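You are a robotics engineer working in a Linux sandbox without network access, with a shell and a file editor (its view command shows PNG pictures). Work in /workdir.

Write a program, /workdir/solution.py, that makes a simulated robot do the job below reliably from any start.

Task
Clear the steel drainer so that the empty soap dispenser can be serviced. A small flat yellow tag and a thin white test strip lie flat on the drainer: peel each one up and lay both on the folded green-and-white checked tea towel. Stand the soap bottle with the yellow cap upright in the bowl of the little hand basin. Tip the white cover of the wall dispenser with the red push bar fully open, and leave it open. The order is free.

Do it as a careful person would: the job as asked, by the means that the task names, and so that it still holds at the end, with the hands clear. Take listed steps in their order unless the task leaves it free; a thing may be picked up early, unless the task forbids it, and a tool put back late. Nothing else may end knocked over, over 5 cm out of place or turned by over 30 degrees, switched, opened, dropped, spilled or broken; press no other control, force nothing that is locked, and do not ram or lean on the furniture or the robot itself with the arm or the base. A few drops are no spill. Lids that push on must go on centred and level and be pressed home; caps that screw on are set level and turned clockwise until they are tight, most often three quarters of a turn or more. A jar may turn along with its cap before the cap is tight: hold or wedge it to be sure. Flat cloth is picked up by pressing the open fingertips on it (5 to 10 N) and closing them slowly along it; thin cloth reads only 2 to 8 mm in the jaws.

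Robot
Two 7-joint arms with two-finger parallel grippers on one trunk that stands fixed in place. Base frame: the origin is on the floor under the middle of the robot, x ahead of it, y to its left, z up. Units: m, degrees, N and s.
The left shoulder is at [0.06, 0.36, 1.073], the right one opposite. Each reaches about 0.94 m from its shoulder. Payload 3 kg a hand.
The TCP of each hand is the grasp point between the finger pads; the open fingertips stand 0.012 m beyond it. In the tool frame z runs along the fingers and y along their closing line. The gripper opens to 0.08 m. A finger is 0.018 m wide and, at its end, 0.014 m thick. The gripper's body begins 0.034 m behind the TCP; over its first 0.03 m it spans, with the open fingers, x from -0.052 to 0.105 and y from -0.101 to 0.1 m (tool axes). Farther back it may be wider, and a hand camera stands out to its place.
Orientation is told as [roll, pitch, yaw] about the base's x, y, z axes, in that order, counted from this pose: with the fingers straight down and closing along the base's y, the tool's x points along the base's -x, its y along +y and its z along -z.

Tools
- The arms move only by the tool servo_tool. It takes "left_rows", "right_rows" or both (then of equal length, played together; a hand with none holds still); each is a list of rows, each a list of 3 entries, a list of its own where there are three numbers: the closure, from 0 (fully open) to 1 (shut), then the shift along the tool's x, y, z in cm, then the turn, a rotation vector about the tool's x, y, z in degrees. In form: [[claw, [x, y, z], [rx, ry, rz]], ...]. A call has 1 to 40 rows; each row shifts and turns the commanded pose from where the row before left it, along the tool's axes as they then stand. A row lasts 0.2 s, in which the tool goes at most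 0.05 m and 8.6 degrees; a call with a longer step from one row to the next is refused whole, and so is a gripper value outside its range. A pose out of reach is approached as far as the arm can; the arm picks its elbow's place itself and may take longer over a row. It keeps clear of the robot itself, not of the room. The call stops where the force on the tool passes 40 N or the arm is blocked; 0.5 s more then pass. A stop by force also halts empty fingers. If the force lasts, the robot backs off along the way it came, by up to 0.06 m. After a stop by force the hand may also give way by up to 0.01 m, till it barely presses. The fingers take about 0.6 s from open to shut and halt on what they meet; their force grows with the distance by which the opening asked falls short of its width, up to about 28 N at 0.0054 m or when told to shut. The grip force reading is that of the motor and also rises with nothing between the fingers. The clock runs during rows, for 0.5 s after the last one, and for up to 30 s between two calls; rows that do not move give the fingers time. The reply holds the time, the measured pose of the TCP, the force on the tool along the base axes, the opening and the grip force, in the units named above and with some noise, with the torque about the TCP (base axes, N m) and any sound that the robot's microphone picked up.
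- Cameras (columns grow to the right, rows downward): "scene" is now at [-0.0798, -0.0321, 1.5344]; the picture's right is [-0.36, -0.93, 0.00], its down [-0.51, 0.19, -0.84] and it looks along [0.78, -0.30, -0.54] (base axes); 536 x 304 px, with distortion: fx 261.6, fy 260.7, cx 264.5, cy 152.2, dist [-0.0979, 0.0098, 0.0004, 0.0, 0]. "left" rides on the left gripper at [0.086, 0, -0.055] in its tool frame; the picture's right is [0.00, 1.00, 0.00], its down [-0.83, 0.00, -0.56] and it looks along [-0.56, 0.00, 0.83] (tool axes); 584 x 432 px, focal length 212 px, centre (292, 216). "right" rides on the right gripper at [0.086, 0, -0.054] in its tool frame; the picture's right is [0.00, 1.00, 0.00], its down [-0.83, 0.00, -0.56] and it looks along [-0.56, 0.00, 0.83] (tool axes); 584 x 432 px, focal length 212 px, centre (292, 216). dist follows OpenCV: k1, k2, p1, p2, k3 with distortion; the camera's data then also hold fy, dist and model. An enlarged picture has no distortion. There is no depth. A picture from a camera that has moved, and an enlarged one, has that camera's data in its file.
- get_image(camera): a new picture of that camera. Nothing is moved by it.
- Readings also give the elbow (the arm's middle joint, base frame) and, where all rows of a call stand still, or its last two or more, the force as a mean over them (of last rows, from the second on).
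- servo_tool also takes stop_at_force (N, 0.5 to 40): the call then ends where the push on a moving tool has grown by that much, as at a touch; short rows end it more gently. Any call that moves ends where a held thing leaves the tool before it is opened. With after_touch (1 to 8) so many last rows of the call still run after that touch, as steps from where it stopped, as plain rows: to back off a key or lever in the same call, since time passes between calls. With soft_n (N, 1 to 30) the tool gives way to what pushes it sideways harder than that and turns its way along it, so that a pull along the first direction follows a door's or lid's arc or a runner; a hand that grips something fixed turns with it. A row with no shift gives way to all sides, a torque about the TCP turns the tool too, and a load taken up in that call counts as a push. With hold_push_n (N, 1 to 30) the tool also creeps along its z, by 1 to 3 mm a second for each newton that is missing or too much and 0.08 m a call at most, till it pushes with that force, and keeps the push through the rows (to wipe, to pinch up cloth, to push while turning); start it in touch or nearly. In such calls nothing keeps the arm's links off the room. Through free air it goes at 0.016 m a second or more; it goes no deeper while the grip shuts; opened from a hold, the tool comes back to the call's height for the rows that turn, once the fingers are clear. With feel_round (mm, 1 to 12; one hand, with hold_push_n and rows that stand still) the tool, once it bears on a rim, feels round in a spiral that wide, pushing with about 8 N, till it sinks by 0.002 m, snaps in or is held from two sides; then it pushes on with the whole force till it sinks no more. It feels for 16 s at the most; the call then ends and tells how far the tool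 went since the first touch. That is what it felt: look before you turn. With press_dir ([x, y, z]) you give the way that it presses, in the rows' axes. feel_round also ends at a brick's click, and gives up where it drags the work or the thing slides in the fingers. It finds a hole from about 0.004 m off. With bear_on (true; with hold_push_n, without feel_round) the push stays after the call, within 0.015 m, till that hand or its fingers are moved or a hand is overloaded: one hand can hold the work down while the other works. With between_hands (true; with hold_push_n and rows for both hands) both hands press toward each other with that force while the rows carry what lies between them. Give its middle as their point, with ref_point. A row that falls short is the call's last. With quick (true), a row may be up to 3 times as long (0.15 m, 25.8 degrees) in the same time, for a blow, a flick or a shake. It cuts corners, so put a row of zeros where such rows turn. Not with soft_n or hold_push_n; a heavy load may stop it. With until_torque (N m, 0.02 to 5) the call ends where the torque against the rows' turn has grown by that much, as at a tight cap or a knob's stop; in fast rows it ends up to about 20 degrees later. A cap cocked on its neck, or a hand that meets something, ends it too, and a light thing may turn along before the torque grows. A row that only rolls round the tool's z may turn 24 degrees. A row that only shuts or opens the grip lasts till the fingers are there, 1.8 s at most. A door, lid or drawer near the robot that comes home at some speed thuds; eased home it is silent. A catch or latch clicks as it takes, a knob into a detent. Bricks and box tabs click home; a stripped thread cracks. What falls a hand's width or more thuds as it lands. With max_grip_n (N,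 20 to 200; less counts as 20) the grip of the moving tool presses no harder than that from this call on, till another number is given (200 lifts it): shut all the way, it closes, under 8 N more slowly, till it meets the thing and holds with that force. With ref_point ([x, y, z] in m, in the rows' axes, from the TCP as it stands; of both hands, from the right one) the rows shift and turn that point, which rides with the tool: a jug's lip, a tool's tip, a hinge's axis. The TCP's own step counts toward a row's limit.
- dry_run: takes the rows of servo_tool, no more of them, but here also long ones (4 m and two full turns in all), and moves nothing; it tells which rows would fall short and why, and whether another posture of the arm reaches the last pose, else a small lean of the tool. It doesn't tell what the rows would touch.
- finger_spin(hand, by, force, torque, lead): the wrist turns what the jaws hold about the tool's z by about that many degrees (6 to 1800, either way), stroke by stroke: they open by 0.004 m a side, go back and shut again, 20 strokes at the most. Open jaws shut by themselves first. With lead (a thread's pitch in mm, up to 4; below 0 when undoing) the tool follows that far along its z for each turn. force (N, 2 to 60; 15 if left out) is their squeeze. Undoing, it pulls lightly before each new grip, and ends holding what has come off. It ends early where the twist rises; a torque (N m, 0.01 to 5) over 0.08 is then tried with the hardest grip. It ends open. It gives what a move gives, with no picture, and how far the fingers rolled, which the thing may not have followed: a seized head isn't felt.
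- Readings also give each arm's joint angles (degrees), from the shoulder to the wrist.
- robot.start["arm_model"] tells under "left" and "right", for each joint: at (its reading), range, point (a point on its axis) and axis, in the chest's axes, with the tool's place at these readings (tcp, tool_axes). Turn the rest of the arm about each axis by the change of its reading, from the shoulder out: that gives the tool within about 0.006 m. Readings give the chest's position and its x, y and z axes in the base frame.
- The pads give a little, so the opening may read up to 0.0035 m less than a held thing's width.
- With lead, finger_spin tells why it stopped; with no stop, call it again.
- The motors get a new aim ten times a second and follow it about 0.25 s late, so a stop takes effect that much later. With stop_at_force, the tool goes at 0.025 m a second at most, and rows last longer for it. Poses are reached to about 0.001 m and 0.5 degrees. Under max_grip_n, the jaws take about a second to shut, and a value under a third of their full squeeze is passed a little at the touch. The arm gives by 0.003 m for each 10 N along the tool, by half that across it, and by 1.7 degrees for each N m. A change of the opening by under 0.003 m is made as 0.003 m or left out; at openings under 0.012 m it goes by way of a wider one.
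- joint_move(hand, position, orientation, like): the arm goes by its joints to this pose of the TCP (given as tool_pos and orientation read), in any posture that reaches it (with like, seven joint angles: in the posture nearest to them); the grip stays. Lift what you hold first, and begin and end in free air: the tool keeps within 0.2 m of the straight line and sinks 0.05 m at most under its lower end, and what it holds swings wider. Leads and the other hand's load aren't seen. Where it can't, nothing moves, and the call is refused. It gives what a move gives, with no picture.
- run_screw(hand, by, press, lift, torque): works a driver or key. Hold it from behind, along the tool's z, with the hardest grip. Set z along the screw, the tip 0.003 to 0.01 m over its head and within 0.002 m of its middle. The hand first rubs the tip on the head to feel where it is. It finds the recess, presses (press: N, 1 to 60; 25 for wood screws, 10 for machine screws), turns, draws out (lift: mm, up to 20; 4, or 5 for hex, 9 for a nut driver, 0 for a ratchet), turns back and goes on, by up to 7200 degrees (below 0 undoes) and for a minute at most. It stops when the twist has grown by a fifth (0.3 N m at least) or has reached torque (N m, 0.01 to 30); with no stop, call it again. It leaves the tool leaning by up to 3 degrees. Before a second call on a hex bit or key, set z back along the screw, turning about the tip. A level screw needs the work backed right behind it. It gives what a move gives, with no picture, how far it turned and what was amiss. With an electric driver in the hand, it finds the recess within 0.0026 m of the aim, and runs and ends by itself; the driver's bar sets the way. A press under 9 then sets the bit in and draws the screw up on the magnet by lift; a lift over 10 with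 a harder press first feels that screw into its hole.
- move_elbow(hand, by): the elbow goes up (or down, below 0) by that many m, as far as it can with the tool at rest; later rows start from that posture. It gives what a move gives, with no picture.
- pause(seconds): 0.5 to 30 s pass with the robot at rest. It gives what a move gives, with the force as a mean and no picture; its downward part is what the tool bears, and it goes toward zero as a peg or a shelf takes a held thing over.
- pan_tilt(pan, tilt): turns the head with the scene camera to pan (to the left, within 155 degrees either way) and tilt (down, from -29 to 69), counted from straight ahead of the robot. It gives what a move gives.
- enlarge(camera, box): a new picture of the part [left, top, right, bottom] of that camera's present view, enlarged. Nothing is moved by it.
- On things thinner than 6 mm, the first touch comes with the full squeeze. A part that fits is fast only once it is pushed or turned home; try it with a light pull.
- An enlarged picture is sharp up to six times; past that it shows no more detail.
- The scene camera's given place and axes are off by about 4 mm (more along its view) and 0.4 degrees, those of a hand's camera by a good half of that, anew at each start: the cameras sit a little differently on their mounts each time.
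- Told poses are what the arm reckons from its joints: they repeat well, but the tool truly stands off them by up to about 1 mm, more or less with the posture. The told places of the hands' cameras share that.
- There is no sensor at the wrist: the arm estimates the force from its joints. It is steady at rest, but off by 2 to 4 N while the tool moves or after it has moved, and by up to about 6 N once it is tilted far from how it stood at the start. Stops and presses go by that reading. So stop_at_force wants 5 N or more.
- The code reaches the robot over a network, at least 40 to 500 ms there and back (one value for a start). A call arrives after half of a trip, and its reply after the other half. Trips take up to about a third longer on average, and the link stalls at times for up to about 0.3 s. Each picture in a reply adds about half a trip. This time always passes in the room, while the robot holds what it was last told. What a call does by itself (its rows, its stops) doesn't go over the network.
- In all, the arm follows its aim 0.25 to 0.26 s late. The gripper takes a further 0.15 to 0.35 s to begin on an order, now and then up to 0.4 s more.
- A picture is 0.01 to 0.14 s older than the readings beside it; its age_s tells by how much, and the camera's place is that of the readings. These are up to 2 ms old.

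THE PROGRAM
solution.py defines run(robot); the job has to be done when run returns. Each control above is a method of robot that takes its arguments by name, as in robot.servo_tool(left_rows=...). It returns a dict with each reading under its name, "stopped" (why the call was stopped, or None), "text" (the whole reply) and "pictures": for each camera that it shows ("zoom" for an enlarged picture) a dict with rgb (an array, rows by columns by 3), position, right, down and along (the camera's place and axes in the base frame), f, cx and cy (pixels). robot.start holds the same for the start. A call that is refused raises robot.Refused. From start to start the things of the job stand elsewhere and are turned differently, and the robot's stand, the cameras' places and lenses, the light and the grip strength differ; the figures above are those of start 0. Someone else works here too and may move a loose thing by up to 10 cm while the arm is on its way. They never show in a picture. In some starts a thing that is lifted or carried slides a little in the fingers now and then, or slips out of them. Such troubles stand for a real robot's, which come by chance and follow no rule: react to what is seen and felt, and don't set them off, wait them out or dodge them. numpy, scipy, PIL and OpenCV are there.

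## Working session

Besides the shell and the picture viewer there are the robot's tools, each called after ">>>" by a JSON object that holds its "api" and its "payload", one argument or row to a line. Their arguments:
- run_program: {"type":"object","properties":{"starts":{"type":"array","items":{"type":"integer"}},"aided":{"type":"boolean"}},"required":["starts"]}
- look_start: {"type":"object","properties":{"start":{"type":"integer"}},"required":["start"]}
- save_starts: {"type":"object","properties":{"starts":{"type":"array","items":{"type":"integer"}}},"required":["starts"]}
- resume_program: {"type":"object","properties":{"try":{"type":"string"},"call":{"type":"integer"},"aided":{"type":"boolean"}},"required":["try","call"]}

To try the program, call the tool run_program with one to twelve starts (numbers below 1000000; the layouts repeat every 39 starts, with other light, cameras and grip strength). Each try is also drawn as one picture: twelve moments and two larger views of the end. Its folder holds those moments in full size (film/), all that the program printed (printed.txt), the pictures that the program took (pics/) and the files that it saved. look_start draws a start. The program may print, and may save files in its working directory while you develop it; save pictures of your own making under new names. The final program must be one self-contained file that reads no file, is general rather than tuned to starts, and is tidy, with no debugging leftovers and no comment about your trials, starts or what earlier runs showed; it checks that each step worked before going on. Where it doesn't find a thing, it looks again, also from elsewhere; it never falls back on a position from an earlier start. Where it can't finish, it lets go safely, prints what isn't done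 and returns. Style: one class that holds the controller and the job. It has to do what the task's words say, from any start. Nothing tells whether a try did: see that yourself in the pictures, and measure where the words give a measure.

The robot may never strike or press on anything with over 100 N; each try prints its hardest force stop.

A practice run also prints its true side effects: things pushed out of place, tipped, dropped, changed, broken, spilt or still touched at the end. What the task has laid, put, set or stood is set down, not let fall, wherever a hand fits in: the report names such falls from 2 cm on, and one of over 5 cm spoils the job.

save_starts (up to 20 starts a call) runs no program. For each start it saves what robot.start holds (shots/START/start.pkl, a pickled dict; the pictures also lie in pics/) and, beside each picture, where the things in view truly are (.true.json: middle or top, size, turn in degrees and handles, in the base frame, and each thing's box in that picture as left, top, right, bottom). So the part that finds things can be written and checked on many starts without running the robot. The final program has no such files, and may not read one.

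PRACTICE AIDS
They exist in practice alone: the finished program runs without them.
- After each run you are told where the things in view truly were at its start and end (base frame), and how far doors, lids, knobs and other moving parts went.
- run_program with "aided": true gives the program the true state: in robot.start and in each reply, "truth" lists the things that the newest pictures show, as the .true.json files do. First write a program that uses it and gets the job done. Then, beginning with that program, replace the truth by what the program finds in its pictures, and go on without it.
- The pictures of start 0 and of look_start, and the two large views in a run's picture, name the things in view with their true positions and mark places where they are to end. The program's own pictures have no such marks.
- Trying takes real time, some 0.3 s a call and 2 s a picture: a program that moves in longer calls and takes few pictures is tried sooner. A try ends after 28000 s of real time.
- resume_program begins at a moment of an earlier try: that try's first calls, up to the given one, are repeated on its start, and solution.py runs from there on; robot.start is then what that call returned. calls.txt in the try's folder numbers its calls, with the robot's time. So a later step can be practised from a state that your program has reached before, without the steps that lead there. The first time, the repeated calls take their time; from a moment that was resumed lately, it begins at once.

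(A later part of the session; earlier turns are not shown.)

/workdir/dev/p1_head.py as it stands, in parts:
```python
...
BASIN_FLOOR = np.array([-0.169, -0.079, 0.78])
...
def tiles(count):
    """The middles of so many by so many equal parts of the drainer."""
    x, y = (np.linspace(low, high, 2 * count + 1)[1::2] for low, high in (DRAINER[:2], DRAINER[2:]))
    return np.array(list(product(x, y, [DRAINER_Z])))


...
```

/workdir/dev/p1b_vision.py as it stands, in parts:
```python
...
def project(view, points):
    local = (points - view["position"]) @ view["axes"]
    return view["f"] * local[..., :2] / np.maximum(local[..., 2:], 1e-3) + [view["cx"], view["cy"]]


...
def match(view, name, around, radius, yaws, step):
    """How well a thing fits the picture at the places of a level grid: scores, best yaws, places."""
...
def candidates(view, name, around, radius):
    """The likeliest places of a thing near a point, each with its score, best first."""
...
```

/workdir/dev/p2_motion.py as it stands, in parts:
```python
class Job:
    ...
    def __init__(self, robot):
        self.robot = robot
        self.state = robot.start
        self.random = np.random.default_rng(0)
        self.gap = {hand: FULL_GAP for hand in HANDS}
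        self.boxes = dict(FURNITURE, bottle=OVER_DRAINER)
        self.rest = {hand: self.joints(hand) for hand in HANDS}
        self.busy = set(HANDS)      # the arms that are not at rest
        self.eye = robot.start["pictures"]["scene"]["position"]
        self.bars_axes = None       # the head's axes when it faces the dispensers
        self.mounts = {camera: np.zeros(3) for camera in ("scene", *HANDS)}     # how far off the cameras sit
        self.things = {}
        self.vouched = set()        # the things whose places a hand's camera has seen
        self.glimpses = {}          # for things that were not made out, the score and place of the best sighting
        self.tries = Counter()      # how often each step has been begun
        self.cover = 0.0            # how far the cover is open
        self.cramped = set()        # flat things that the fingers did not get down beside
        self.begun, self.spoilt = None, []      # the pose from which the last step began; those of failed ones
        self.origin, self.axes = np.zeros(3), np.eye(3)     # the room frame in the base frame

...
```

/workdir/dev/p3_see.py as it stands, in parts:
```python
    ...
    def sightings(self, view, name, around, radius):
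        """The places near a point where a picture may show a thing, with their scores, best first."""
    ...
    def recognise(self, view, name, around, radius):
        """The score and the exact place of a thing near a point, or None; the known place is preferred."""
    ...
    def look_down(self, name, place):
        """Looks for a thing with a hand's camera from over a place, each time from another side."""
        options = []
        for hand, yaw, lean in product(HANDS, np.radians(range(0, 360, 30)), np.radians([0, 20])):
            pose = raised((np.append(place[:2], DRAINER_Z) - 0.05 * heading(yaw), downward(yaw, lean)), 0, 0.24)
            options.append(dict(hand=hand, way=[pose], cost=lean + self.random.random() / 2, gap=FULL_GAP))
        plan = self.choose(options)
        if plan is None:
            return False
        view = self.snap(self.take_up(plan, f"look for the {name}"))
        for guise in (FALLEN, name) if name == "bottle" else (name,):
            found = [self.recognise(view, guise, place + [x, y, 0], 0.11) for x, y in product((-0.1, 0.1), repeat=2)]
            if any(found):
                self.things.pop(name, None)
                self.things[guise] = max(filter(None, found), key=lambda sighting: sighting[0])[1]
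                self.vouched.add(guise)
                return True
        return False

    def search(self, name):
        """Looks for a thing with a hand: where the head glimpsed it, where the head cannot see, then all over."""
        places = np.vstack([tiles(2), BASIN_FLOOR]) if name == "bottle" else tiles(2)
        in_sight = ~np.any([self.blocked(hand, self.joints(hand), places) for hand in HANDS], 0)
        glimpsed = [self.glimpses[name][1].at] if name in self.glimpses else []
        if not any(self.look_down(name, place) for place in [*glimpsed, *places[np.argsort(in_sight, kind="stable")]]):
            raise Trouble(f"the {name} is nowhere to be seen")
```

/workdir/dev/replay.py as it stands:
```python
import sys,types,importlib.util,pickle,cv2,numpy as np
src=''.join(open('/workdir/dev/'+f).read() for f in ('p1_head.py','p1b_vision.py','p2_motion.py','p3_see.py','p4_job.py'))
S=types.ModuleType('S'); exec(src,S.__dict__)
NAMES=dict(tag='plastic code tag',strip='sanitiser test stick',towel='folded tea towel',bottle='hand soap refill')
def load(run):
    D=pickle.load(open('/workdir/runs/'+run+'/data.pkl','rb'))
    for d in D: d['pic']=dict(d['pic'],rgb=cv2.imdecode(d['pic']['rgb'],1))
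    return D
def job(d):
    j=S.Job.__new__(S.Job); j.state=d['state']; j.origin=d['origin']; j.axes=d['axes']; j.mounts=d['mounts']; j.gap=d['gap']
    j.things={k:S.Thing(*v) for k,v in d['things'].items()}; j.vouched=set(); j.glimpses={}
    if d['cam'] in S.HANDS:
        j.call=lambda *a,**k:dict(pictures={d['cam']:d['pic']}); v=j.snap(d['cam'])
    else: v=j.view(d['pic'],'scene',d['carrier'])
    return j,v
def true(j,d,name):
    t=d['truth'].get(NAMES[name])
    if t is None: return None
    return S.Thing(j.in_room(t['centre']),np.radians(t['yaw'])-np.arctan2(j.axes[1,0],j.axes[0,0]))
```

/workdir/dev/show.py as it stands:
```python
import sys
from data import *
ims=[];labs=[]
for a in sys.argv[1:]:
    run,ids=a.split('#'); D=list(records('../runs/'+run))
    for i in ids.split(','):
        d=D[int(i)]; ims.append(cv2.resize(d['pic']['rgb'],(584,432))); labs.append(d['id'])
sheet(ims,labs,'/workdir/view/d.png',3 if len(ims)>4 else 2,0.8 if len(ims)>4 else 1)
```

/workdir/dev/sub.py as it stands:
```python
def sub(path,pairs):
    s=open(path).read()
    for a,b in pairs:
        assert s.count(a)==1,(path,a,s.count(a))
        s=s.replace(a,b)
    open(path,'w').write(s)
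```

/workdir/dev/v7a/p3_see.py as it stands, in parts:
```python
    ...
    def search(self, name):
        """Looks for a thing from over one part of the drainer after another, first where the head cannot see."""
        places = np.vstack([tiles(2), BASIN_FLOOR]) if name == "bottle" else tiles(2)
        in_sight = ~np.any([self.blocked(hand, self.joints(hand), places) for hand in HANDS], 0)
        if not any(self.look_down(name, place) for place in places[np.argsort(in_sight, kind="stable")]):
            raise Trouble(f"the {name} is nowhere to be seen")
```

>>> {"api": "run_program", "payload": {
  "starts": [15,37,25,5,18],
  "aided": true
}}

```text
start 15: the program ran to its end; ended at 336 s after 230 calls; force stops 0; side effects: none; picture: runs/073_start15/film.png
truly, at the start (base frame, m): plastic code tag middle [0.409, -0.245, 0.913], turned -57.0 degrees; folded tea towel middle [0.817, -0.12, 0.92], turned 167.0 degrees; sanitiser test stick middle [0.359, -0.144, 0.914], turned 90.0 degrees; hand soap refill middle [0.494, -0.033, 0.984], turned 78.0 degrees; hand basin top [0.411, -0.675, 0.78], turned -135.0 degrees; hand soap dispenser cover middle [0.545, -0.698, 1.306], turned to 0.0 degrees (shut 0.0, open 85.0)
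truly, at the end (base frame, m): plastic code tag middle [0.778, -0.125, 0.93], turned -105.0 degrees; folded tea towel middle [0.818, -0.121, 0.92], turned 167.0 degrees; sanitiser test stick middle [0.359, -0.144, 0.914], turned 90.0 degrees; hand soap refill middle [0.393, -0.693, 0.852], turned 43.0 degrees; hand basin top [0.411, -0.675, 0.78], turned -135.0 degrees; hand soap dispenser cover middle [0.545, -0.698, 1.306], turned to 0.0 degrees (shut 0.0, open 85.0)
truly, parts that move: hand soap dispenser cover turns from 0 (shut) to 85 (open) degrees: 0 at the start, 0 to 0 on the way, 0 at the end; hand soap push bar slides from 0 (shut) to 12 (open) mm: -0 at the start, -0 to -0 on the way, -0 at the end; hand sanitiser dispenser cover turns from 0 (shut) to 85 (open) degrees: 0 at the start, 0 to 0 on the way, 0 at the end; hand sanitiser push bar slides from 0 (shut) to 12 (open) mm: -0 at the start, -0 to -0 on the way, -0 at the end; valve plunger slides from 0 (shut) to 5 (open) mm: -0 at the start, -0 to -0 on the way, -0 at the end
Trouble: the tag is not in the fingers.
Trouble: forced.
Trouble: forced.
The job is done.
room err [-0.9 10.7] yaw 0.54 -> [ 0.1 -0. ]  | ['drop: tilt 29 off 11', 'slide', 'g80 -> tilt 0 off 61 towel 1', 'drop: tilt 30 off 12', 'slide', 'g80 -> tilt 0 off 61 towel 0']

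start 37: the program ran to its end; ended at 1053 s after 752 calls; force stops 0; side effects: none; picture: runs/073_start37/film.png
truly, at the start (base frame, m): plastic code tag middle [0.473, -0.227, 0.913], turned -43.0 degrees; folded tea towel middle [0.957, -0.172, 0.92], turned -64.0 degrees; sanitiser test stick middle [0.67, 0.047, 0.914], turned -145.0 degrees; hand soap refill middle [0.652, -0.225, 0.984], turned 108.0 degrees; hand basin top [0.482, -0.675, 0.78], turned -135.0 degrees; hand soap dispenser cover middle [0.616, -0.698, 1.306], turned to 0.0 degrees (shut 0.0, open 85.0)
truly, at the end (base frame, m): plastic code tag middle [0.922, -0.149, 0.93], turned 24.0 degrees; folded tea towel middle [0.957, -0.172, 0.92], turned -64.0 degrees; sanitiser test stick middle [0.67, 0.047, 0.914], turned -145.0 degrees; hand soap refill middle [0.459, -0.691, 0.852], turned 74.0 degrees; hand soap dispenser cover middle [0.616, -0.698, 1.306], turned to 0.0 degrees (shut 0.0, open 85.0)
truly, parts that move: hand soap dispenser cover turns from 0 (shut) to 85 (open) degrees: 0 at the start, 0 to 0 on the way, 0 at the end; hand sanitiser dispenser cover turns from 0 (shut) to 85 (open) degrees: 0 at the start, 0 to 0 on the way, 0 at the end; hand sanitiser push bar slides from 0 (shut) to 12 (open) mm: -0 at the start, -0 to -0 on the way, -0 at the end; hand soap push bar slides from 0 (shut) to 12 (open) mm: -0 at the start, -0 to -0 on the way, -0 at the end; right door of the right wall cupboard slides from 0 (shut) to 380 (open) mm: 0 at the start, 0 to 0 on the way, 0 at the end
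Trouble: the hand does not see the bottle where it was.
Trouble: the hand does not see the bottle where it was.
Trouble: the hand does not see the bottle where it was.
Trouble: the hand does not see the bottle where it was.
Trouble: the hand does not see the bottle where it was.
Trouble: the hand does not see the bottle where it was.
Trouble: the bottle is not in the fingers.
Trouble: the hand does not see the bottle where it was.
Trouble: forced.
Trouble: forced.
Trouble: forced.
The job is done.
room err [-13.6  -2.7] yaw 0.07 -> [-1.9 -0.5]  | ['search bottle', 'false bottle 0.83 #19', 'false bottle 0.83 #19', 'search bottle', 'false bottle 0.87 #32', 'false bottle 0.95 #33', 'search bottle', 'false bottle 0.83 #46', 'search bottle', 'false bottle 0.95 #59', 'search bottle', 'false bottle 0.84 #73', 'false bottle 0.95 #74', 'search bottle', 'false bottle 0.96 #86', 'false bottle 0.83 #87', 'false bottle 0.84 #87', 'search bottle', 'false bottle 0.81 #99', 'search bottle', 'false bottle 0.87 #114', 'false bottle 0.96 #115', 'search bottle', 'false bottle 0.84 #128', 'drop: tilt 16 off 18', 'slide', 'g56 -> tilt 0 off 65 towel 0', 'drop: tilt 23 off -0', 'slide', 'g0 -> tilt 20 off 10 towel 0', 'slide', 'g0 -> tilt 20 off 12 towel 0', 'slide', 'g80 -> tilt 0 off 60 towel 0', 'drop: tilt 17 off 9', 'slide', 'g56 -> tilt 0 off 56 towel 1']

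start 25: the program ran to its end; ended at 303 s after 188 calls; force stops 0; side effects: none; picture: runs/073_start25/film.png
truly, at the start (base frame, m): plastic code tag middle [0.547, -0.19, 0.913], turned -45.0 degrees; folded tea towel middle [0.701, 0.194, 0.92], turned -155.0 degrees; sanitiser test stick middle [0.399, -0.192, 0.914], turned 164.0 degrees; hand soap refill middle [0.501, -0.04, 0.984], turned 163.0 degrees; hand soap dispenser cover middle [0.879, -0.408, 1.306], turned to 0.0 degrees (shut 0.0, open 85.0)
truly, at the end (base frame, m): plastic code tag middle [0.736, 0.194, 0.93], turned -78.0 degrees; folded tea towel middle [0.701, 0.194, 0.92], turned -155.0 degrees; sanitiser test stick middle [0.399, -0.192, 0.914], turned 164.0 degrees; hand soap refill middle [0.763, -0.512, 0.852], turned 130.0 degrees; hand soap dispenser cover middle [0.879, -0.408, 1.306], turned to 0.0 degrees (shut 0.0, open 85.0); hand sanitiser dispenser cover middle [0.879, -0.586, 1.306], turned to 0.0 degrees (shut 0.0, open 85.0); hand sanitiser push bar middle [0.841, -0.586, 1.18], slid to -0.0 (shut 0.0, open 0.012)
truly, parts that move: hand soap dispenser cover turns from 0 (shut) to 85 (open) degrees: 0 at the start, 0 to 0 on the way, 0 at the end; hand sanitiser dispenser cover turns from 0 (shut) to 85 (open) degrees: 0 at the start, 0 to 0 on the way, 0 at the end; hand sanitiser push bar slides from 0 (shut) to 12 (open) mm: -0 at the start, -0 to -0 on the way, -0 at the end; hand soap push bar slides from 0 (shut) to 12 (open) mm: -0 at the start, -0 to -0 on the way, -0 at the end; sink tap spout turns from 0 (shut) to 88 (open) degrees: 0 at the start, 0 to 0 on the way, 0 at the end; sink tap lever turns from 0 (shut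) to 30 (open) degrees: -0 at the start, -0 to -0 on the way, -0 at the end
Trouble: the tag is not in the fingers.
Trouble: the tag is not in the fingers.
Trouble: the tag is not in the fingers.
The job is done.
room err [ 1.  -4.8] yaw -0.31 -> [-0.1 -0.9]  | []

start 5: the program ran to its end; ended at 331 s after 215 calls; force stops 0; side effects: none; picture: runs/073_start5/film.png
truly, at the start (base frame, m): plastic code tag middle [0.547, -0.231, 0.913], turned 87.0 degrees; folded tea towel middle [0.965, -0.247, 0.92], turned -9.0 degrees; sanitiser test stick middle [0.775, 0.004, 0.914], turned -134.0 degrees; hand soap refill middle [0.806, -0.489, 0.984], turned 44.0 degrees; hand soap dispenser cover middle [0.757, -0.768, 1.306], turned to 0.0 degrees (shut 0.0, open 85.0)
truly, at the end (base frame, m): plastic code tag middle [0.938, -0.286, 0.93], turned 168.0 degrees; folded tea towel middle [0.965, -0.247, 0.92], turned -9.0 degrees; sanitiser test stick middle [0.775, 0.004, 0.914], turned -134.0 degrees; hand soap refill middle [0.603, -0.764, 0.852], turned 9.0 degrees; hand soap dispenser cover middle [0.757, -0.768, 1.306], turned to 0.0 degrees (shut 0.0, open 85.0)
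truly, parts that move: hand soap dispenser cover turns from 0 (shut) to 85 (open) degrees: 0 at the start, 0 to 0 on the way, 0 at the end; hand soap push bar slides from 0 (shut) to 12 (open) mm: -0 at the start, -0 to -0 on the way, -0 at the end; hand sanitiser dispenser cover turns from 0 (shut) to 85 (open) degrees: 0 at the start, 0 to 0 on the way, 0 at the end; hand sanitiser push bar slides from 0 (shut) to 12 (open) mm: -0 at the start, -0 to -0 on the way, -0 at the end; towel dispenser cover turns from 0 (shut) to 54 (open) degrees: 0 at the start, 0 to 0 on the way, 0 at the end; valve plunger slides from 0 (shut) to 5 (open) mm: -0 at the start, -0 to -0 on the way, -0 at the end
Trouble: forced.
Trouble: forced.
Trouble: forced.
The job is done.
room err [-1.2 -0.2] yaw 0.03 -> [ 1.9 -0.2]  | ['drop: tilt 21 off 4', 'slide', 'g56 -> tilt 0 off 52 towel 0', 'drop: tilt 17 off 14', 'slide', 'g56 -> tilt 0 off 63 towel 0', 'drop: tilt 0 off -6', 'slide', 'g0 -> tilt 0 off -6 towel 0']

start 18: the program ran to its end; ended at 597 s after 421 calls; force stops 0; side effects: none; picture: runs/073_start18/film.png
truly, at the start (base frame, m): plastic code tag middle [0.452, 0.53, 0.913], turned -2.0 degrees; folded tea towel middle [0.621, 0.807, 0.92], turned 173.0 degrees; sanitiser test stick middle [0.303, 0.531, 0.914], turned -56.0 degrees; hand soap refill middle [0.68, 0.424, 0.984], turned 72.0 degrees; hand basin top [0.718, 0.063, 0.78], turned -90.0 degrees; hand soap dispenser cover middle [0.829, 0.142, 1.306], turned to 0.0 degrees (shut 0.0, open 85.0); upper linen drawer middle [0.573, -0.54, 1.074], slid to 0.0 (shut 0.0, open 0.336); hand sanitiser push bar middle [0.791, -0.036, 1.18], slid to -0.0 (shut 0.0, open 0.012);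 hand sanitiser dispenser cover middle [0.829, -0.036, 1.306], turned to 0.0 degrees (shut 0.0, open 85.0)
truly, at the end (base frame, m): plastic code tag middle [0.594, 0.779, 0.93], turned -24.0 degrees; folded tea towel middle [0.621, 0.797, 0.92], turned 173.0 degrees; sanitiser test stick middle [0.303, 0.531, 0.914], turned -56.0 degrees; hand soap refill middle [0.715, 0.038, 0.852], turned 37.0 degrees; hand soap dispenser cover middle [0.829, 0.142, 1.306], turned to 0.0 degrees (shut 0.0, open 85.0); upper linen drawer middle [0.573, -0.54, 1.074], slid to 0.0 (shut 0.0, open 0.336)
truly, parts that move: hand soap dispenser cover turns from 0 (shut) to 85 (open) degrees: 0 at the start, 0 to 0 on the way, 0 at the end; upper linen drawer slides from 0 (shut) to 336 (open) mm: 0 at the start, 0 to 0 on the way, 0 at the end; hand sanitiser push bar slides from 0 (shut) to 12 (open) mm: -0 at the start, -0 to -0 on the way, -0 at the end; hand sanitiser dispenser cover turns from 0 (shut) to 85 (open) degrees: 0 at the start, 0 to 0 on the way, 0 at the end; hand soap push bar slides from 0 (shut) to 12 (open) mm: -0 at the start, -0 to -0 on the way, -0 at the end
Trouble: forced.
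Trouble: forced.
Trouble: forced.
Trouble: the hand does not see the tag where it was.
Trouble: the tag does not stay in place.
Trouble: the fingers did not get down beside the tag.
Trouble: the fingers did not get down beside the tag.
The job is done.
room err [-5.1  3.7] yaw 0.08 -> [1.2 1.2]  | ['drop: tilt 21 off 18', 'slide', 'g0 -> tilt 0 off 61 towel 0', 'drop: tilt 0 off 4', 'slide', 'g0 -> tilt 20 off 20 towel 1', 'slide', 'g56 -> tilt 0 off 69 towel 0', 'drop: tilt 0 off 6', 'slide', 'g0 -> tilt 15 off 48 towel 12', 'slide', 'g0 -> tilt 14 off 40 towel 1', 'slide', 'g80 -> tilt 14 off 40 towel 0', 'slide', 'g56 -> tilt 14 off 41 towel 0', 'slide', 'g0 -> tilt 0 off 51 towel 0', 'slide', 'g0 -> tilt 0 off 80 towel 0']
```

```bash
cd /workdir/runs/073_start37; grep "see #.* bottle \|TROUBLE" log.txt | grep -v fallen | sed -n 1,44p | cut -c1-150; cd ../../dev; python show.py 073_start37#18,19,32,33,46,59 | tail -1
```

```text
    see #5 zoom bottle NONE all [0.6, 0.46, 0.17]
    see #6 zoom bottle NONE all [0.77, 0.25, 0.17]
    see #7 zoom bottle NONE all [0.43, 0.41, 0.4]
    see #8 zoom bottle NONE all [0.1, 0.09, 0.08]
    see #9 zoom bottle NONE all [0.09, 0.09, 0.09]
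    see #18 right bottle NONE all [0.66, 0.55, 0.45]
    see #18 right bottle NONE all [0.4, 0.4, 0.4]
    see #18 right bottle NONE all [0.4, 0.4, 0.4]
    see #18 right bottle NONE all [0.4, 0.4, 0.4]
    see #19 left bottle NONE all [0.4, 0.4, 0.4]
    see #19 left bottle 0.83 [-0.504  0.346  0.912] 1 err [-139  -15    0] 0 all [0.83]
    see #19 left bottle NONE all []
    see #19 left bottle 0.83 [-0.504  0.346  0.912] 1 err [-139  -15    0] 0 all [0.83, 0.74, 0.43]
    see #20 right bottle NONE all [0.49]
TROUBLE the hand does not see the bottle where it was
    see #23 zoom bottle NONE all [0.6, 0.48, 0.31]
    see #24 zoom bottle NONE all [0.77, 0.25, 0.19]
    see #25 zoom bottle NONE all [0.43, 0.42, 0.39]
    see #26 zoom bottle NONE all [0.09, 0.08, 0.08]
    see #27 zoom bottle NONE all [0.09, 0.09, 0.09]
    see #30 right bottle NONE all [0.73, 0.56, 0.43]
    see #30 right bottle NONE all [0.42, 0.41, 0.4]
    see #30 right bottle NONE all [0.58]
    see #30 right bottle NONE all [0.4, 0.4, 0.4]
    see #31 right bottle NONE all [0.66]
    see #31 right bottle NONE all [0.4, 0.4, 0.4]
    see #31 right bottle NONE all [0.73, 0.71]
    see #31 right bottle NONE all [0.63, 0.4, 0.4]
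    see #32 left bottle 0.87 [-0.517  0.484  0.912] 0 err [-152  123    0] 0 all [0.87]
    see #32 left bottle NONE all [0.4, 0.4, 0.4]
    see #32 left bottle NONE all [0.61, 0.4, 0.4]
    see #32 left bottle NONE all [0.4, 0.4, 0.4]
    see #33 left bottle 0.95 [-0.524  0.399  0.912] 1 err [-160   38    0] 0 all [0.95, 0.65]
    see #33 left bottle NONE all [0.4, 0.4, 0.4]
    see #33 left bottle NONE all [0.8, 0.43, 0.4]
    see #33 left bottle NONE all [0.4, 0.4, 0.4]
    see #34 right bottle NONE all [0.6, 0.52]
TROUBLE the hand does not see the bottle where it was
    see #37 zoom bottle NONE all [0.63, 0.48, 0.32]
    see #38 zoom bottle NONE all [0.78, 0.25, 0.2]
    see #39 zoom bottle NONE all [0.44, 0.42, 0.41]
    see #40 zoom bottle NONE all [0.16, 0.14, 0.1]
    see #41 zoom bottle NONE all [0.1, 0.09, 0.09]
    see #44 right bottle NONE all [0.65, 0.57, 0.45]
```

View /workdir/view/d.png

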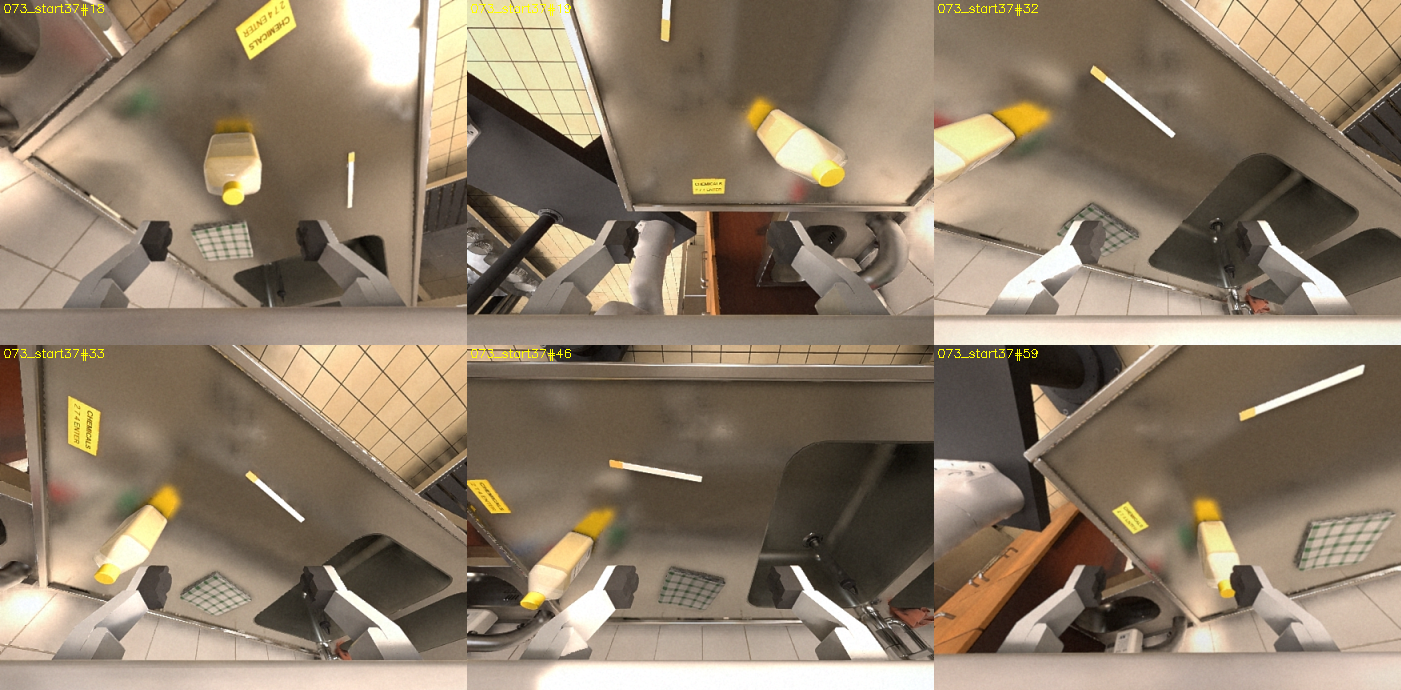

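```bash
cd /workdir/dev; cat > captest.py <<'E'
import sys,glob,numpy as np,time,pickle
from multiprocessing import Pool
from replay import *
def one(run):
    out=[]
    try: D=load(run)
    except Exception: return out
    for i,d in enumerate(D):
        asked=[a for a in d.get('asked',[]) if a[0]=='bottle']
        if not asked or 'things' not in d or 'carrier' not in d and d['cam'] not in S.HANDS: continue
        j,v=job(d); t=true(j,d,'bottle')
        if t is None: continue
        fallen=d['truth'][NAMES['bottle']]['tilt']>20; seen=[]
        for name,around,radius in asked:
            for s,th in j.sightings(v,name,around,radius)[:4]:
                if s<0.42: continue
                s2,th2=S.candidates(v,name,th.at,0.012)[0]
                if any(np.linalg.norm(th2.at-a)<0.008 for a in seen): continue
                seen.append(th2.at)
                fine=[float(S.match(v,name,th2.at,0.005,np.zeros(1),st)[0].max()) for st in (0.002/3,0.001)]
                ok=not fallen and np.linalg.norm(th2.at+[0,0,0.072]-t.at)<0.015
                out.append((run,i,d['cam'],ok,round(float(s),2),round(float(s2),2),*np.round(fine,2).tolist(),round(float(th2.at[2]),2),fallen))
    return out
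if __name__=='__main__':
    runs=[r.split('/')[-2] for r in sorted(glob.glob('/workdir/runs/0[2-9]*/data.pkl'))]
    with Pool(2) as p: R=sum(p.map(one,runs,1),[])
    pickle.dump(R,open('/tmp/cap.pkl','wb'))
    for cam in (0,1):
      for ok in (True,False):
        Q=np.array([r[4:8] for r in R if (r[2]=='zoom')==cam and r[3]==ok and r[5]>0.6])
        print('zoom' if cam else 'hand',ok,len(Q)); print(np.percentile(Q,[0,1,5,50,95,99,100],axis=0).T.round(2))
E
python captest.py
```

```text
hand True 407
[[0.42 0.48 0.63 0.99 1.   1.   1.  ]
 [0.67 0.74 0.84 0.99 1.   1.   1.  ]
 [0.37 0.46 0.51 0.74 0.88 0.93 0.95]
 [0.49 0.55 0.67 0.88 0.96 0.98 0.99]]
hand False 190
[[0.42 0.46 0.5  0.65 0.94 0.96 0.96]
 [0.61 0.61 0.61 0.7  0.94 0.96 0.97]
 [0.25 0.29 0.33 0.46 0.67 0.76 0.76]
 [0.35 0.37 0.41 0.55 0.76 0.81 0.87]]
zoom True 554
[[0.76 0.77 0.92 0.98 0.99 1.   1.  ]
 [0.75 0.77 0.93 0.98 0.99 1.   1.  ]
 [0.34 0.43 0.53 0.83 0.9  0.92 0.93]
 [0.55 0.58 0.74 0.92 0.96 0.98 0.98]]
zoom False 342
[[0.56 0.59 0.62 0.69 0.79 0.97 0.98]
 [0.61 0.61 0.64 0.68 0.8  0.97 0.98]
 [0.29 0.31 0.35 0.38 0.55 0.83 0.89]
 [0.36 0.38 0.38 0.49 0.64 0.92 0.94]]
```

```bash
cd /workdir/dev; cat > captest2.py <<'E'
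import pickle,numpy as np,cv2
from replay import *
R=pickle.load(open('/tmp/cap.pkl','rb'))
F=[r for r in R if not r[3] and r[5]>0.78]; T=[r for r in R if r[3] and r[5]<0.86]
print(len(F),len(T))
from collections import Counter
print('false',Counter((r[0],r[2]=='zoom',r[9]) for r in F)); print('true low',Counter((r[0],r[2]=='zoom') for r in T))
rng=np.random.default_rng(0); tiles=[]
cache={}
for group in ([F[k] for k in sorted(rng.choice(len(F),24,replace=False))],[T[k] for k in sorted(rng.choice(len(T),16,replace=False))]):
  for r in group:
    if r[0] not in cache: cache={r[0]:load(r[0])}
    d=cache[r[0]][r[1]]; j,v=job(d)
    c=[S.candidates(v,'bottle',th.at,0.012)[0] for n,a,rad in d['asked'] if n=='bottle' for s,th in j.sightings(v,n,a,rad)[:4]]
    th=min(c,key=lambda x:abs(x[0]-r[5]))[1]; p=th.at+[0,0,0.1355]
    c=S.project(v,p); rr=0.045*v['f']/np.linalg.norm(p-v['position']); k=75/rr
    im=cv2.warpAffine(v['rgb'],np.float32([[k,0,75-k*c[0]],[0,k,75-k*c[1]]]),(150,150))[...,::-1].copy()
    cv2.putText(im,'%s#%d'%(r[0].replace('_start','/'),r[1]),(2,12),0,0.4,(255,0,0)); cv2.putText(im,'%s %.2f %.2f %.2f'%('T' if r[3] else 'F',r[4],r[5],r[7]),(2,145),0,0.42,(0,0,255)); tiles.append(im)
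cv2.imwrite('/workdir/view/d.png',np.vstack([np.hstack(tiles[i:i+8]) for i in range(0,len(tiles),8)]))
E
python captest2.py
```

```text
74 42
false Counter({('073_start37', False, False): 16, ('046_start309', False, True): 7, ('047_start2036', False, True): 7, ('026_start2', True, False): 6, ('072_start37', False, False): 5, ('026_start3', True, False): 4, ('045_start309', False, True): 3, ('047_start2038', True, True): 3, ('047_start2041', True, True): 3, ('065_start37', False, False): 3, ('046_start2037', True, True): 2, ('047_start2041', False, True): 2, ('027_start26', False, False): 1, ('027_start28', False, False): 1, ('028_start11', False, False): 1, ('028_start14', False, False): 1, ('029_start26', False, False): 1, ('030_start14', False, False): 1, ('031_start33', True, False): 1, ('038_start28', False, False): 1, ('038_start33', True, False): 1, ('045_start2037', True, True): 1, ('046_start517', False, True): 1, ('047_start2037', True, True): 1, ('047_start309', False, True): 1})
true low Counter({('073_start37', False): 16, ('073_start37', True): 9, ('072_start37', False): 5, ('072_start37', True): 4, ('030_start37', True): 2, ('065_start37', True): 2, ('029_start6', True): 1, ('031_start37', True): 1, ('031_start37', False): 1, ('065_start37', False): 1})
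```

View /workdir/view/d.png

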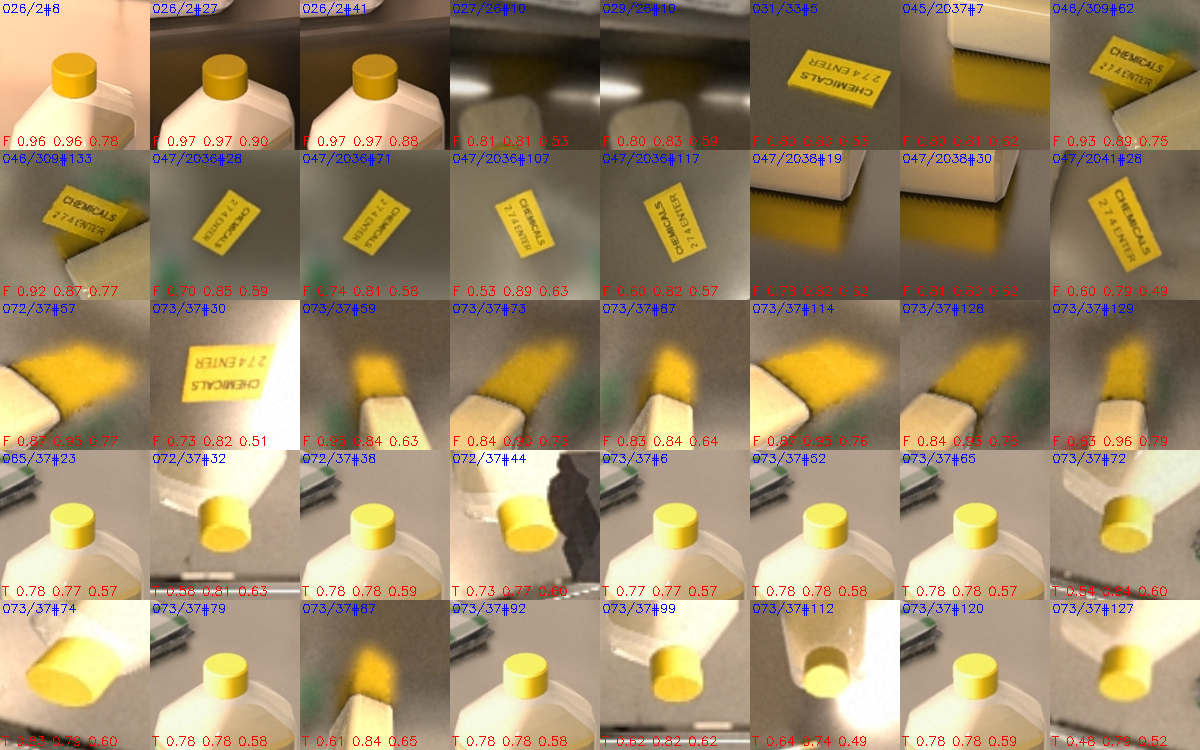

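```bash
cd /workdir/dev; PYTHONPATH=. python - <<'E'
from sub import sub
sub('p3_see.py',[
('''            found = [self.recognise(view, guise, place + [x, y, 0], 0.11) for x, y in product((-0.1, 0.1), repeat=2)]
''','''            found = [self.recognise(view, guise, place, 0.02)]
            if not any(found):
                found = [self.recognise(view, guise, place + [*way, 0], 0.11) for way in product((-0.1, 0.1), repeat=2)]
'''),
('''        places = np.vstack([tiles(2), BASIN_FLOOR]) if name == "bottle" else tiles(2)
''','''        if name in self.glimpses:
            self.things[name] = self.glimpses[name][1]      # a faint sighting will do if it agrees with this one
            if self.look_down(name, self.things[name].at):
                return
            del self.things[name]
        places = np.vstack([tiles(2), BASIN_FLOOR]) if name == "bottle" else tiles(2)
'''),
('''        glimpsed = [self.glimpses[name][1].at] if name in self.glimpses else []
        if not any(self.look_down(name, place) for place in [*glimpsed, *places[np.argsort(in_sight, kind="stable")]]):
''','''        if not any(self.look_down(name, place) for place in places[np.argsort(in_sight, kind="stable")]):
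'''),
])
E
python - <<'E'
from replay import *
D=load('073_start37')
for i,d in enumerate(D):
    if d['kind']=='search' and d['cam'] in S.HANDS and D[i-1]['cam']=='zoom':
        j,v=job(d); t=true(j,d,'bottle'); k=max(k for k in range(i) if D[k]['cam']=='zoom' and any(a[0]=='bottle' for a in D[k].get('asked',[])))
        for m in range(k-4,k+1):
            jj,vv=job(D[m]); jj.glimpses=j.glimpses
            for a in D[m].get('asked',[]):
                if a[0]=='bottle': jj.recognise(vv,*a)
        g=j.glimpses['bottle']; j.things['bottle']=g[1]; r=j.recognise(v,'bottle',g[1].at,0.02)
        print(i,round(g[0],2),(1000*(g[1].at-t.at))[:2].round(),r and (round(r[0],2),(1000*(r[1].at-t.at))[:2].round()),j.sightings(v,'bottle',g[1].at,0.02)[0][0])
E
awk 'length>120' p1_head.py p1b_vision.py p2_motion.py p3_see.py p4_job.py; cd ../runs/073_start18;  grep -n "FLAG\|TROUBLE\|TOUCH\|see #.* tag" log.txt | sed -n 32,80p | cut -c1-150
```

```text
18 0.77 [-2. -1.] (np.float32(0.92), array([1., 3.])) 0.9163474
30 0.77 [-2. -1.] (np.float32(0.99), array([0., 3.])) 0.985568
44 0.78 [-2. -1.] (np.float32(0.92), array([2., 3.])) 0.9188667
58 0.78 [-2. -1.] (np.float32(0.7), array([1., 0.])) 0.70489377
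71 0.78 [-2. -1.] (np.float32(0.83), array([1., 1.])) 0.83078814
85 0.78 [-2. -1.] (np.float32(0.69), array([-1.,  3.])) 0.69476146
98 0.78 [-2. -1.] None 0.5404686
112 0.78 [-1. -1.] (np.float32(0.71), array([-1.,  3.])) 0.7136835
126 0.78 [-1. -1.] (np.float32(0.71), array([1., 0.])) 0.70719814
185:    see #34 left tag 0.99 [-0.292  0.536  0.912] 108 err [1 2 0] 0 all [0.99, 0.4, 0.4]
189:TOUCH 0.0010999999999999899
196:FLAG drop: tilt 0 off 6
197:TROUBLE forced
209:    see #38 zoom tag 1.00 [-0.292  0.604  0.912] 132 err [  3   6 -17] -0 all [0.97, 0.96, 0.32]
212:FLAG slide tag
219:    see #39 left tag 1.00 [-0.296  0.599  0.912] 132 err [  0   1 -17] 1 all [1.0, 0.84, 0.4]
223:    see #40 left tag 1.00 [-0.296  0.599  0.912] 132 err [ -1   0 -17] -0 all [1.0, 0.82, 0.4]
227:TOUCH 0.017199999999999993
230:    see #41 left tag 0.83 [-0.294  0.563  0.912] 130 err [2 7 0] -6 all [0.83, 0.4, 0.4]
231:FLAG g0 -> tilt 15 off 48 towel 12
238:    see #42 left tag 0.51 [-0.297  0.557  0.912] 134 err [0 1 0] -2 all [0.51]
240:    see #43 left tag NONE all [0.43, 0.43, 0.42]
241:TROUBLE the hand does not see the tag where it was
253:    see #46 zoom tag 0.99 [-0.298  0.557  0.912] -45 err [-2  1  0] -1 all [0.77, 0.18, 0.17]
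256:FLAG slide tag
265:    see #47 left tag 1.00 [-0.298  0.556  0.912] -45 err [-1  0  0] -1 all [0.92]
269:TOUCH 0.016199999999999992
274:TOUCH 0.011199999999999988
277:    see #48 left tag 0.75 [-0.293  0.561  0.912] -50 err [ 5 10  0] -9 all [0.75, 0.42, 0.42]
278:FLAG g0 -> tilt 14 off 40 towel 1
279:FLAG slide tag
285:    see #49 left tag 0.71 [-0.3    0.556  0.912] -40 err [-3  5  0] 1 all [0.71, 0.4, 0.4]
291:    see #50 left tag 0.87 [-0.293  0.558  0.912] -50 err [5 7 0] -9 all [0.87]
297:    see #51 left tag 0.72 [-0.3    0.556  0.912] -40 err [-3  5  0] 1 all [0.72, 0.4, 0.4]
303:    see #52 left tag 0.87 [-0.293  0.556  0.912] -40 err [5 5 0] 1 all [0.87]
304:FLAG g80 -> tilt 14 off 40 towel 0
305:TROUBLE the tag does not stay in place
315:    see #54 zoom tag 0.72 [-0.288  0.561  0.912] -50 err [10 10  0] -9 all [0.72, 0.19, 0.19]
318:FLAG slide tag
327:    see #55 left tag 0.99 [-0.298  0.55   0.912] -42 err [ 0 -1  0] -1 all [0.99]
328:FLAG g56 -> tilt 14 off 41 towel 0
332:    see #56 left tag 0.99 [-0.295  0.552  0.912] -40 err [2 0 0] 1 all [0.99]
334:    see #57 left tag 0.98 [-0.295  0.549  0.912] -42 err [ 2 -2  0] -1 all [0.98, 0.4, 0.4]
338:TOUCH 0.009279518678608545
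339:TROUBLE the fingers did not get down beside the tag
350:    see #59 zoom tag 0.75 [-0.288  0.559  0.912] -50 err [9 8 0] -9 all [0.75, 0.2, 0.17]
353:FLAG slide tag
362:    see #60 left tag 0.67 [-0.3    0.557  0.912] -40 err [-4  5  0] 1 all [0.67, 0.4, 0.4]
375:    see #61 left tag 0.87 [-0.3    0.549  0.912] -38 err [-4 -2  0] 3 all [0.87]
379:    see #62 left tag 0.79 [-0.301  0.548  0.912] -40 err [-4 -3  0] 1 all [0.79, 0.4, 0.4]
383:TOUCH 0.0121
386:    see #63 left tag 0.99 [-0.299  0.542  0.912] -34 err [-1  0  0] 0 all [0.99]
387:FLAG g0 -> tilt 0 off 51 towel 0
394:    see #64 left tag 0.99 [-0.298  0.543  0.912] -34 err [0 1 0] 0 all [0.99]
396:    see #65 left tag 0.99 [-0.299  0.542  0.912] -34 err [-1  0  0] 0 all [0.99]
400:TOUCH 0.013599999999999945
401:TROUBLE the fingers did not get down beside the tag
411:    see #67 zoom tag 0.96 [-0.302  0.541  0.912] -34 err [-3  0  0] 0 all [0.96, 0.24, 0.13]
```

```bash
cd /workdir/dev; ls; cat build.sh; wc -l p*.py; ls ../runs | tail -5
```

```text
aided.py
barshape.py
botstat.py
build.sh
cache.py
calib.py
captest.py
captest2.py
carry_test.tpl
data.py
devtools.py
draw.py
ends.py
evalhand.py
evalroom.py
evalroom2.py
evalscene.py
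exp.py
exp_topple.py
far.py
final_v1.txt
final_v2.txt
final_v3.txt
final_v4.txt
final_v5.txt
final_v6.txt
geo.py
kin.py
leanshow.py
leantest.py
leantest2.py
legs.py
lib0.py
logged.py
m.py
mkexp.py
mont.py
movecheck.py
old_aided_solution.py
ov.py
p1_head.py
p1b_vision.py
p2_motion.py
p3_see.py
p3a_cam.py
p4_job.py
p5_run.py
plancheck.py
rect.py
replay.py
restcheck.py
routecheck.py
seq.py
shape.py
show.py
sing.py
slips.py
sub.py
t1.py
t2.py
t3.py
t_fall.py
t_fall0.py
t_fall2.py
taggrip.py
truth.py
v2
v3
v3a
v4
v5
v6
v7a
vis.py
#!/bin/bash
cd /workdir/dev
if [ "$1" = final ]; then cat p1_head.py p1b_vision.py p2_motion.py p3_see.py p4_job.py p5_run.py > ../solution.py
else cat p1_head.py p1b_vision.py p2_motion.py p3_see.py p4_job.py logged.py $1 > ../solution.py; fi
python -m py_compile ../solution.py && wc -l ../solution.py
  227 p1_head.py
  238 p1b_vision.py
  317 p2_motion.py
  279 p3_see.py
   25 p3a_cam.py
  457 p4_job.py
    4 p5_run.py
   47 plancheck.py
 1594 total
073_start15
073_start18
073_start25
073_start37
073_start5
```

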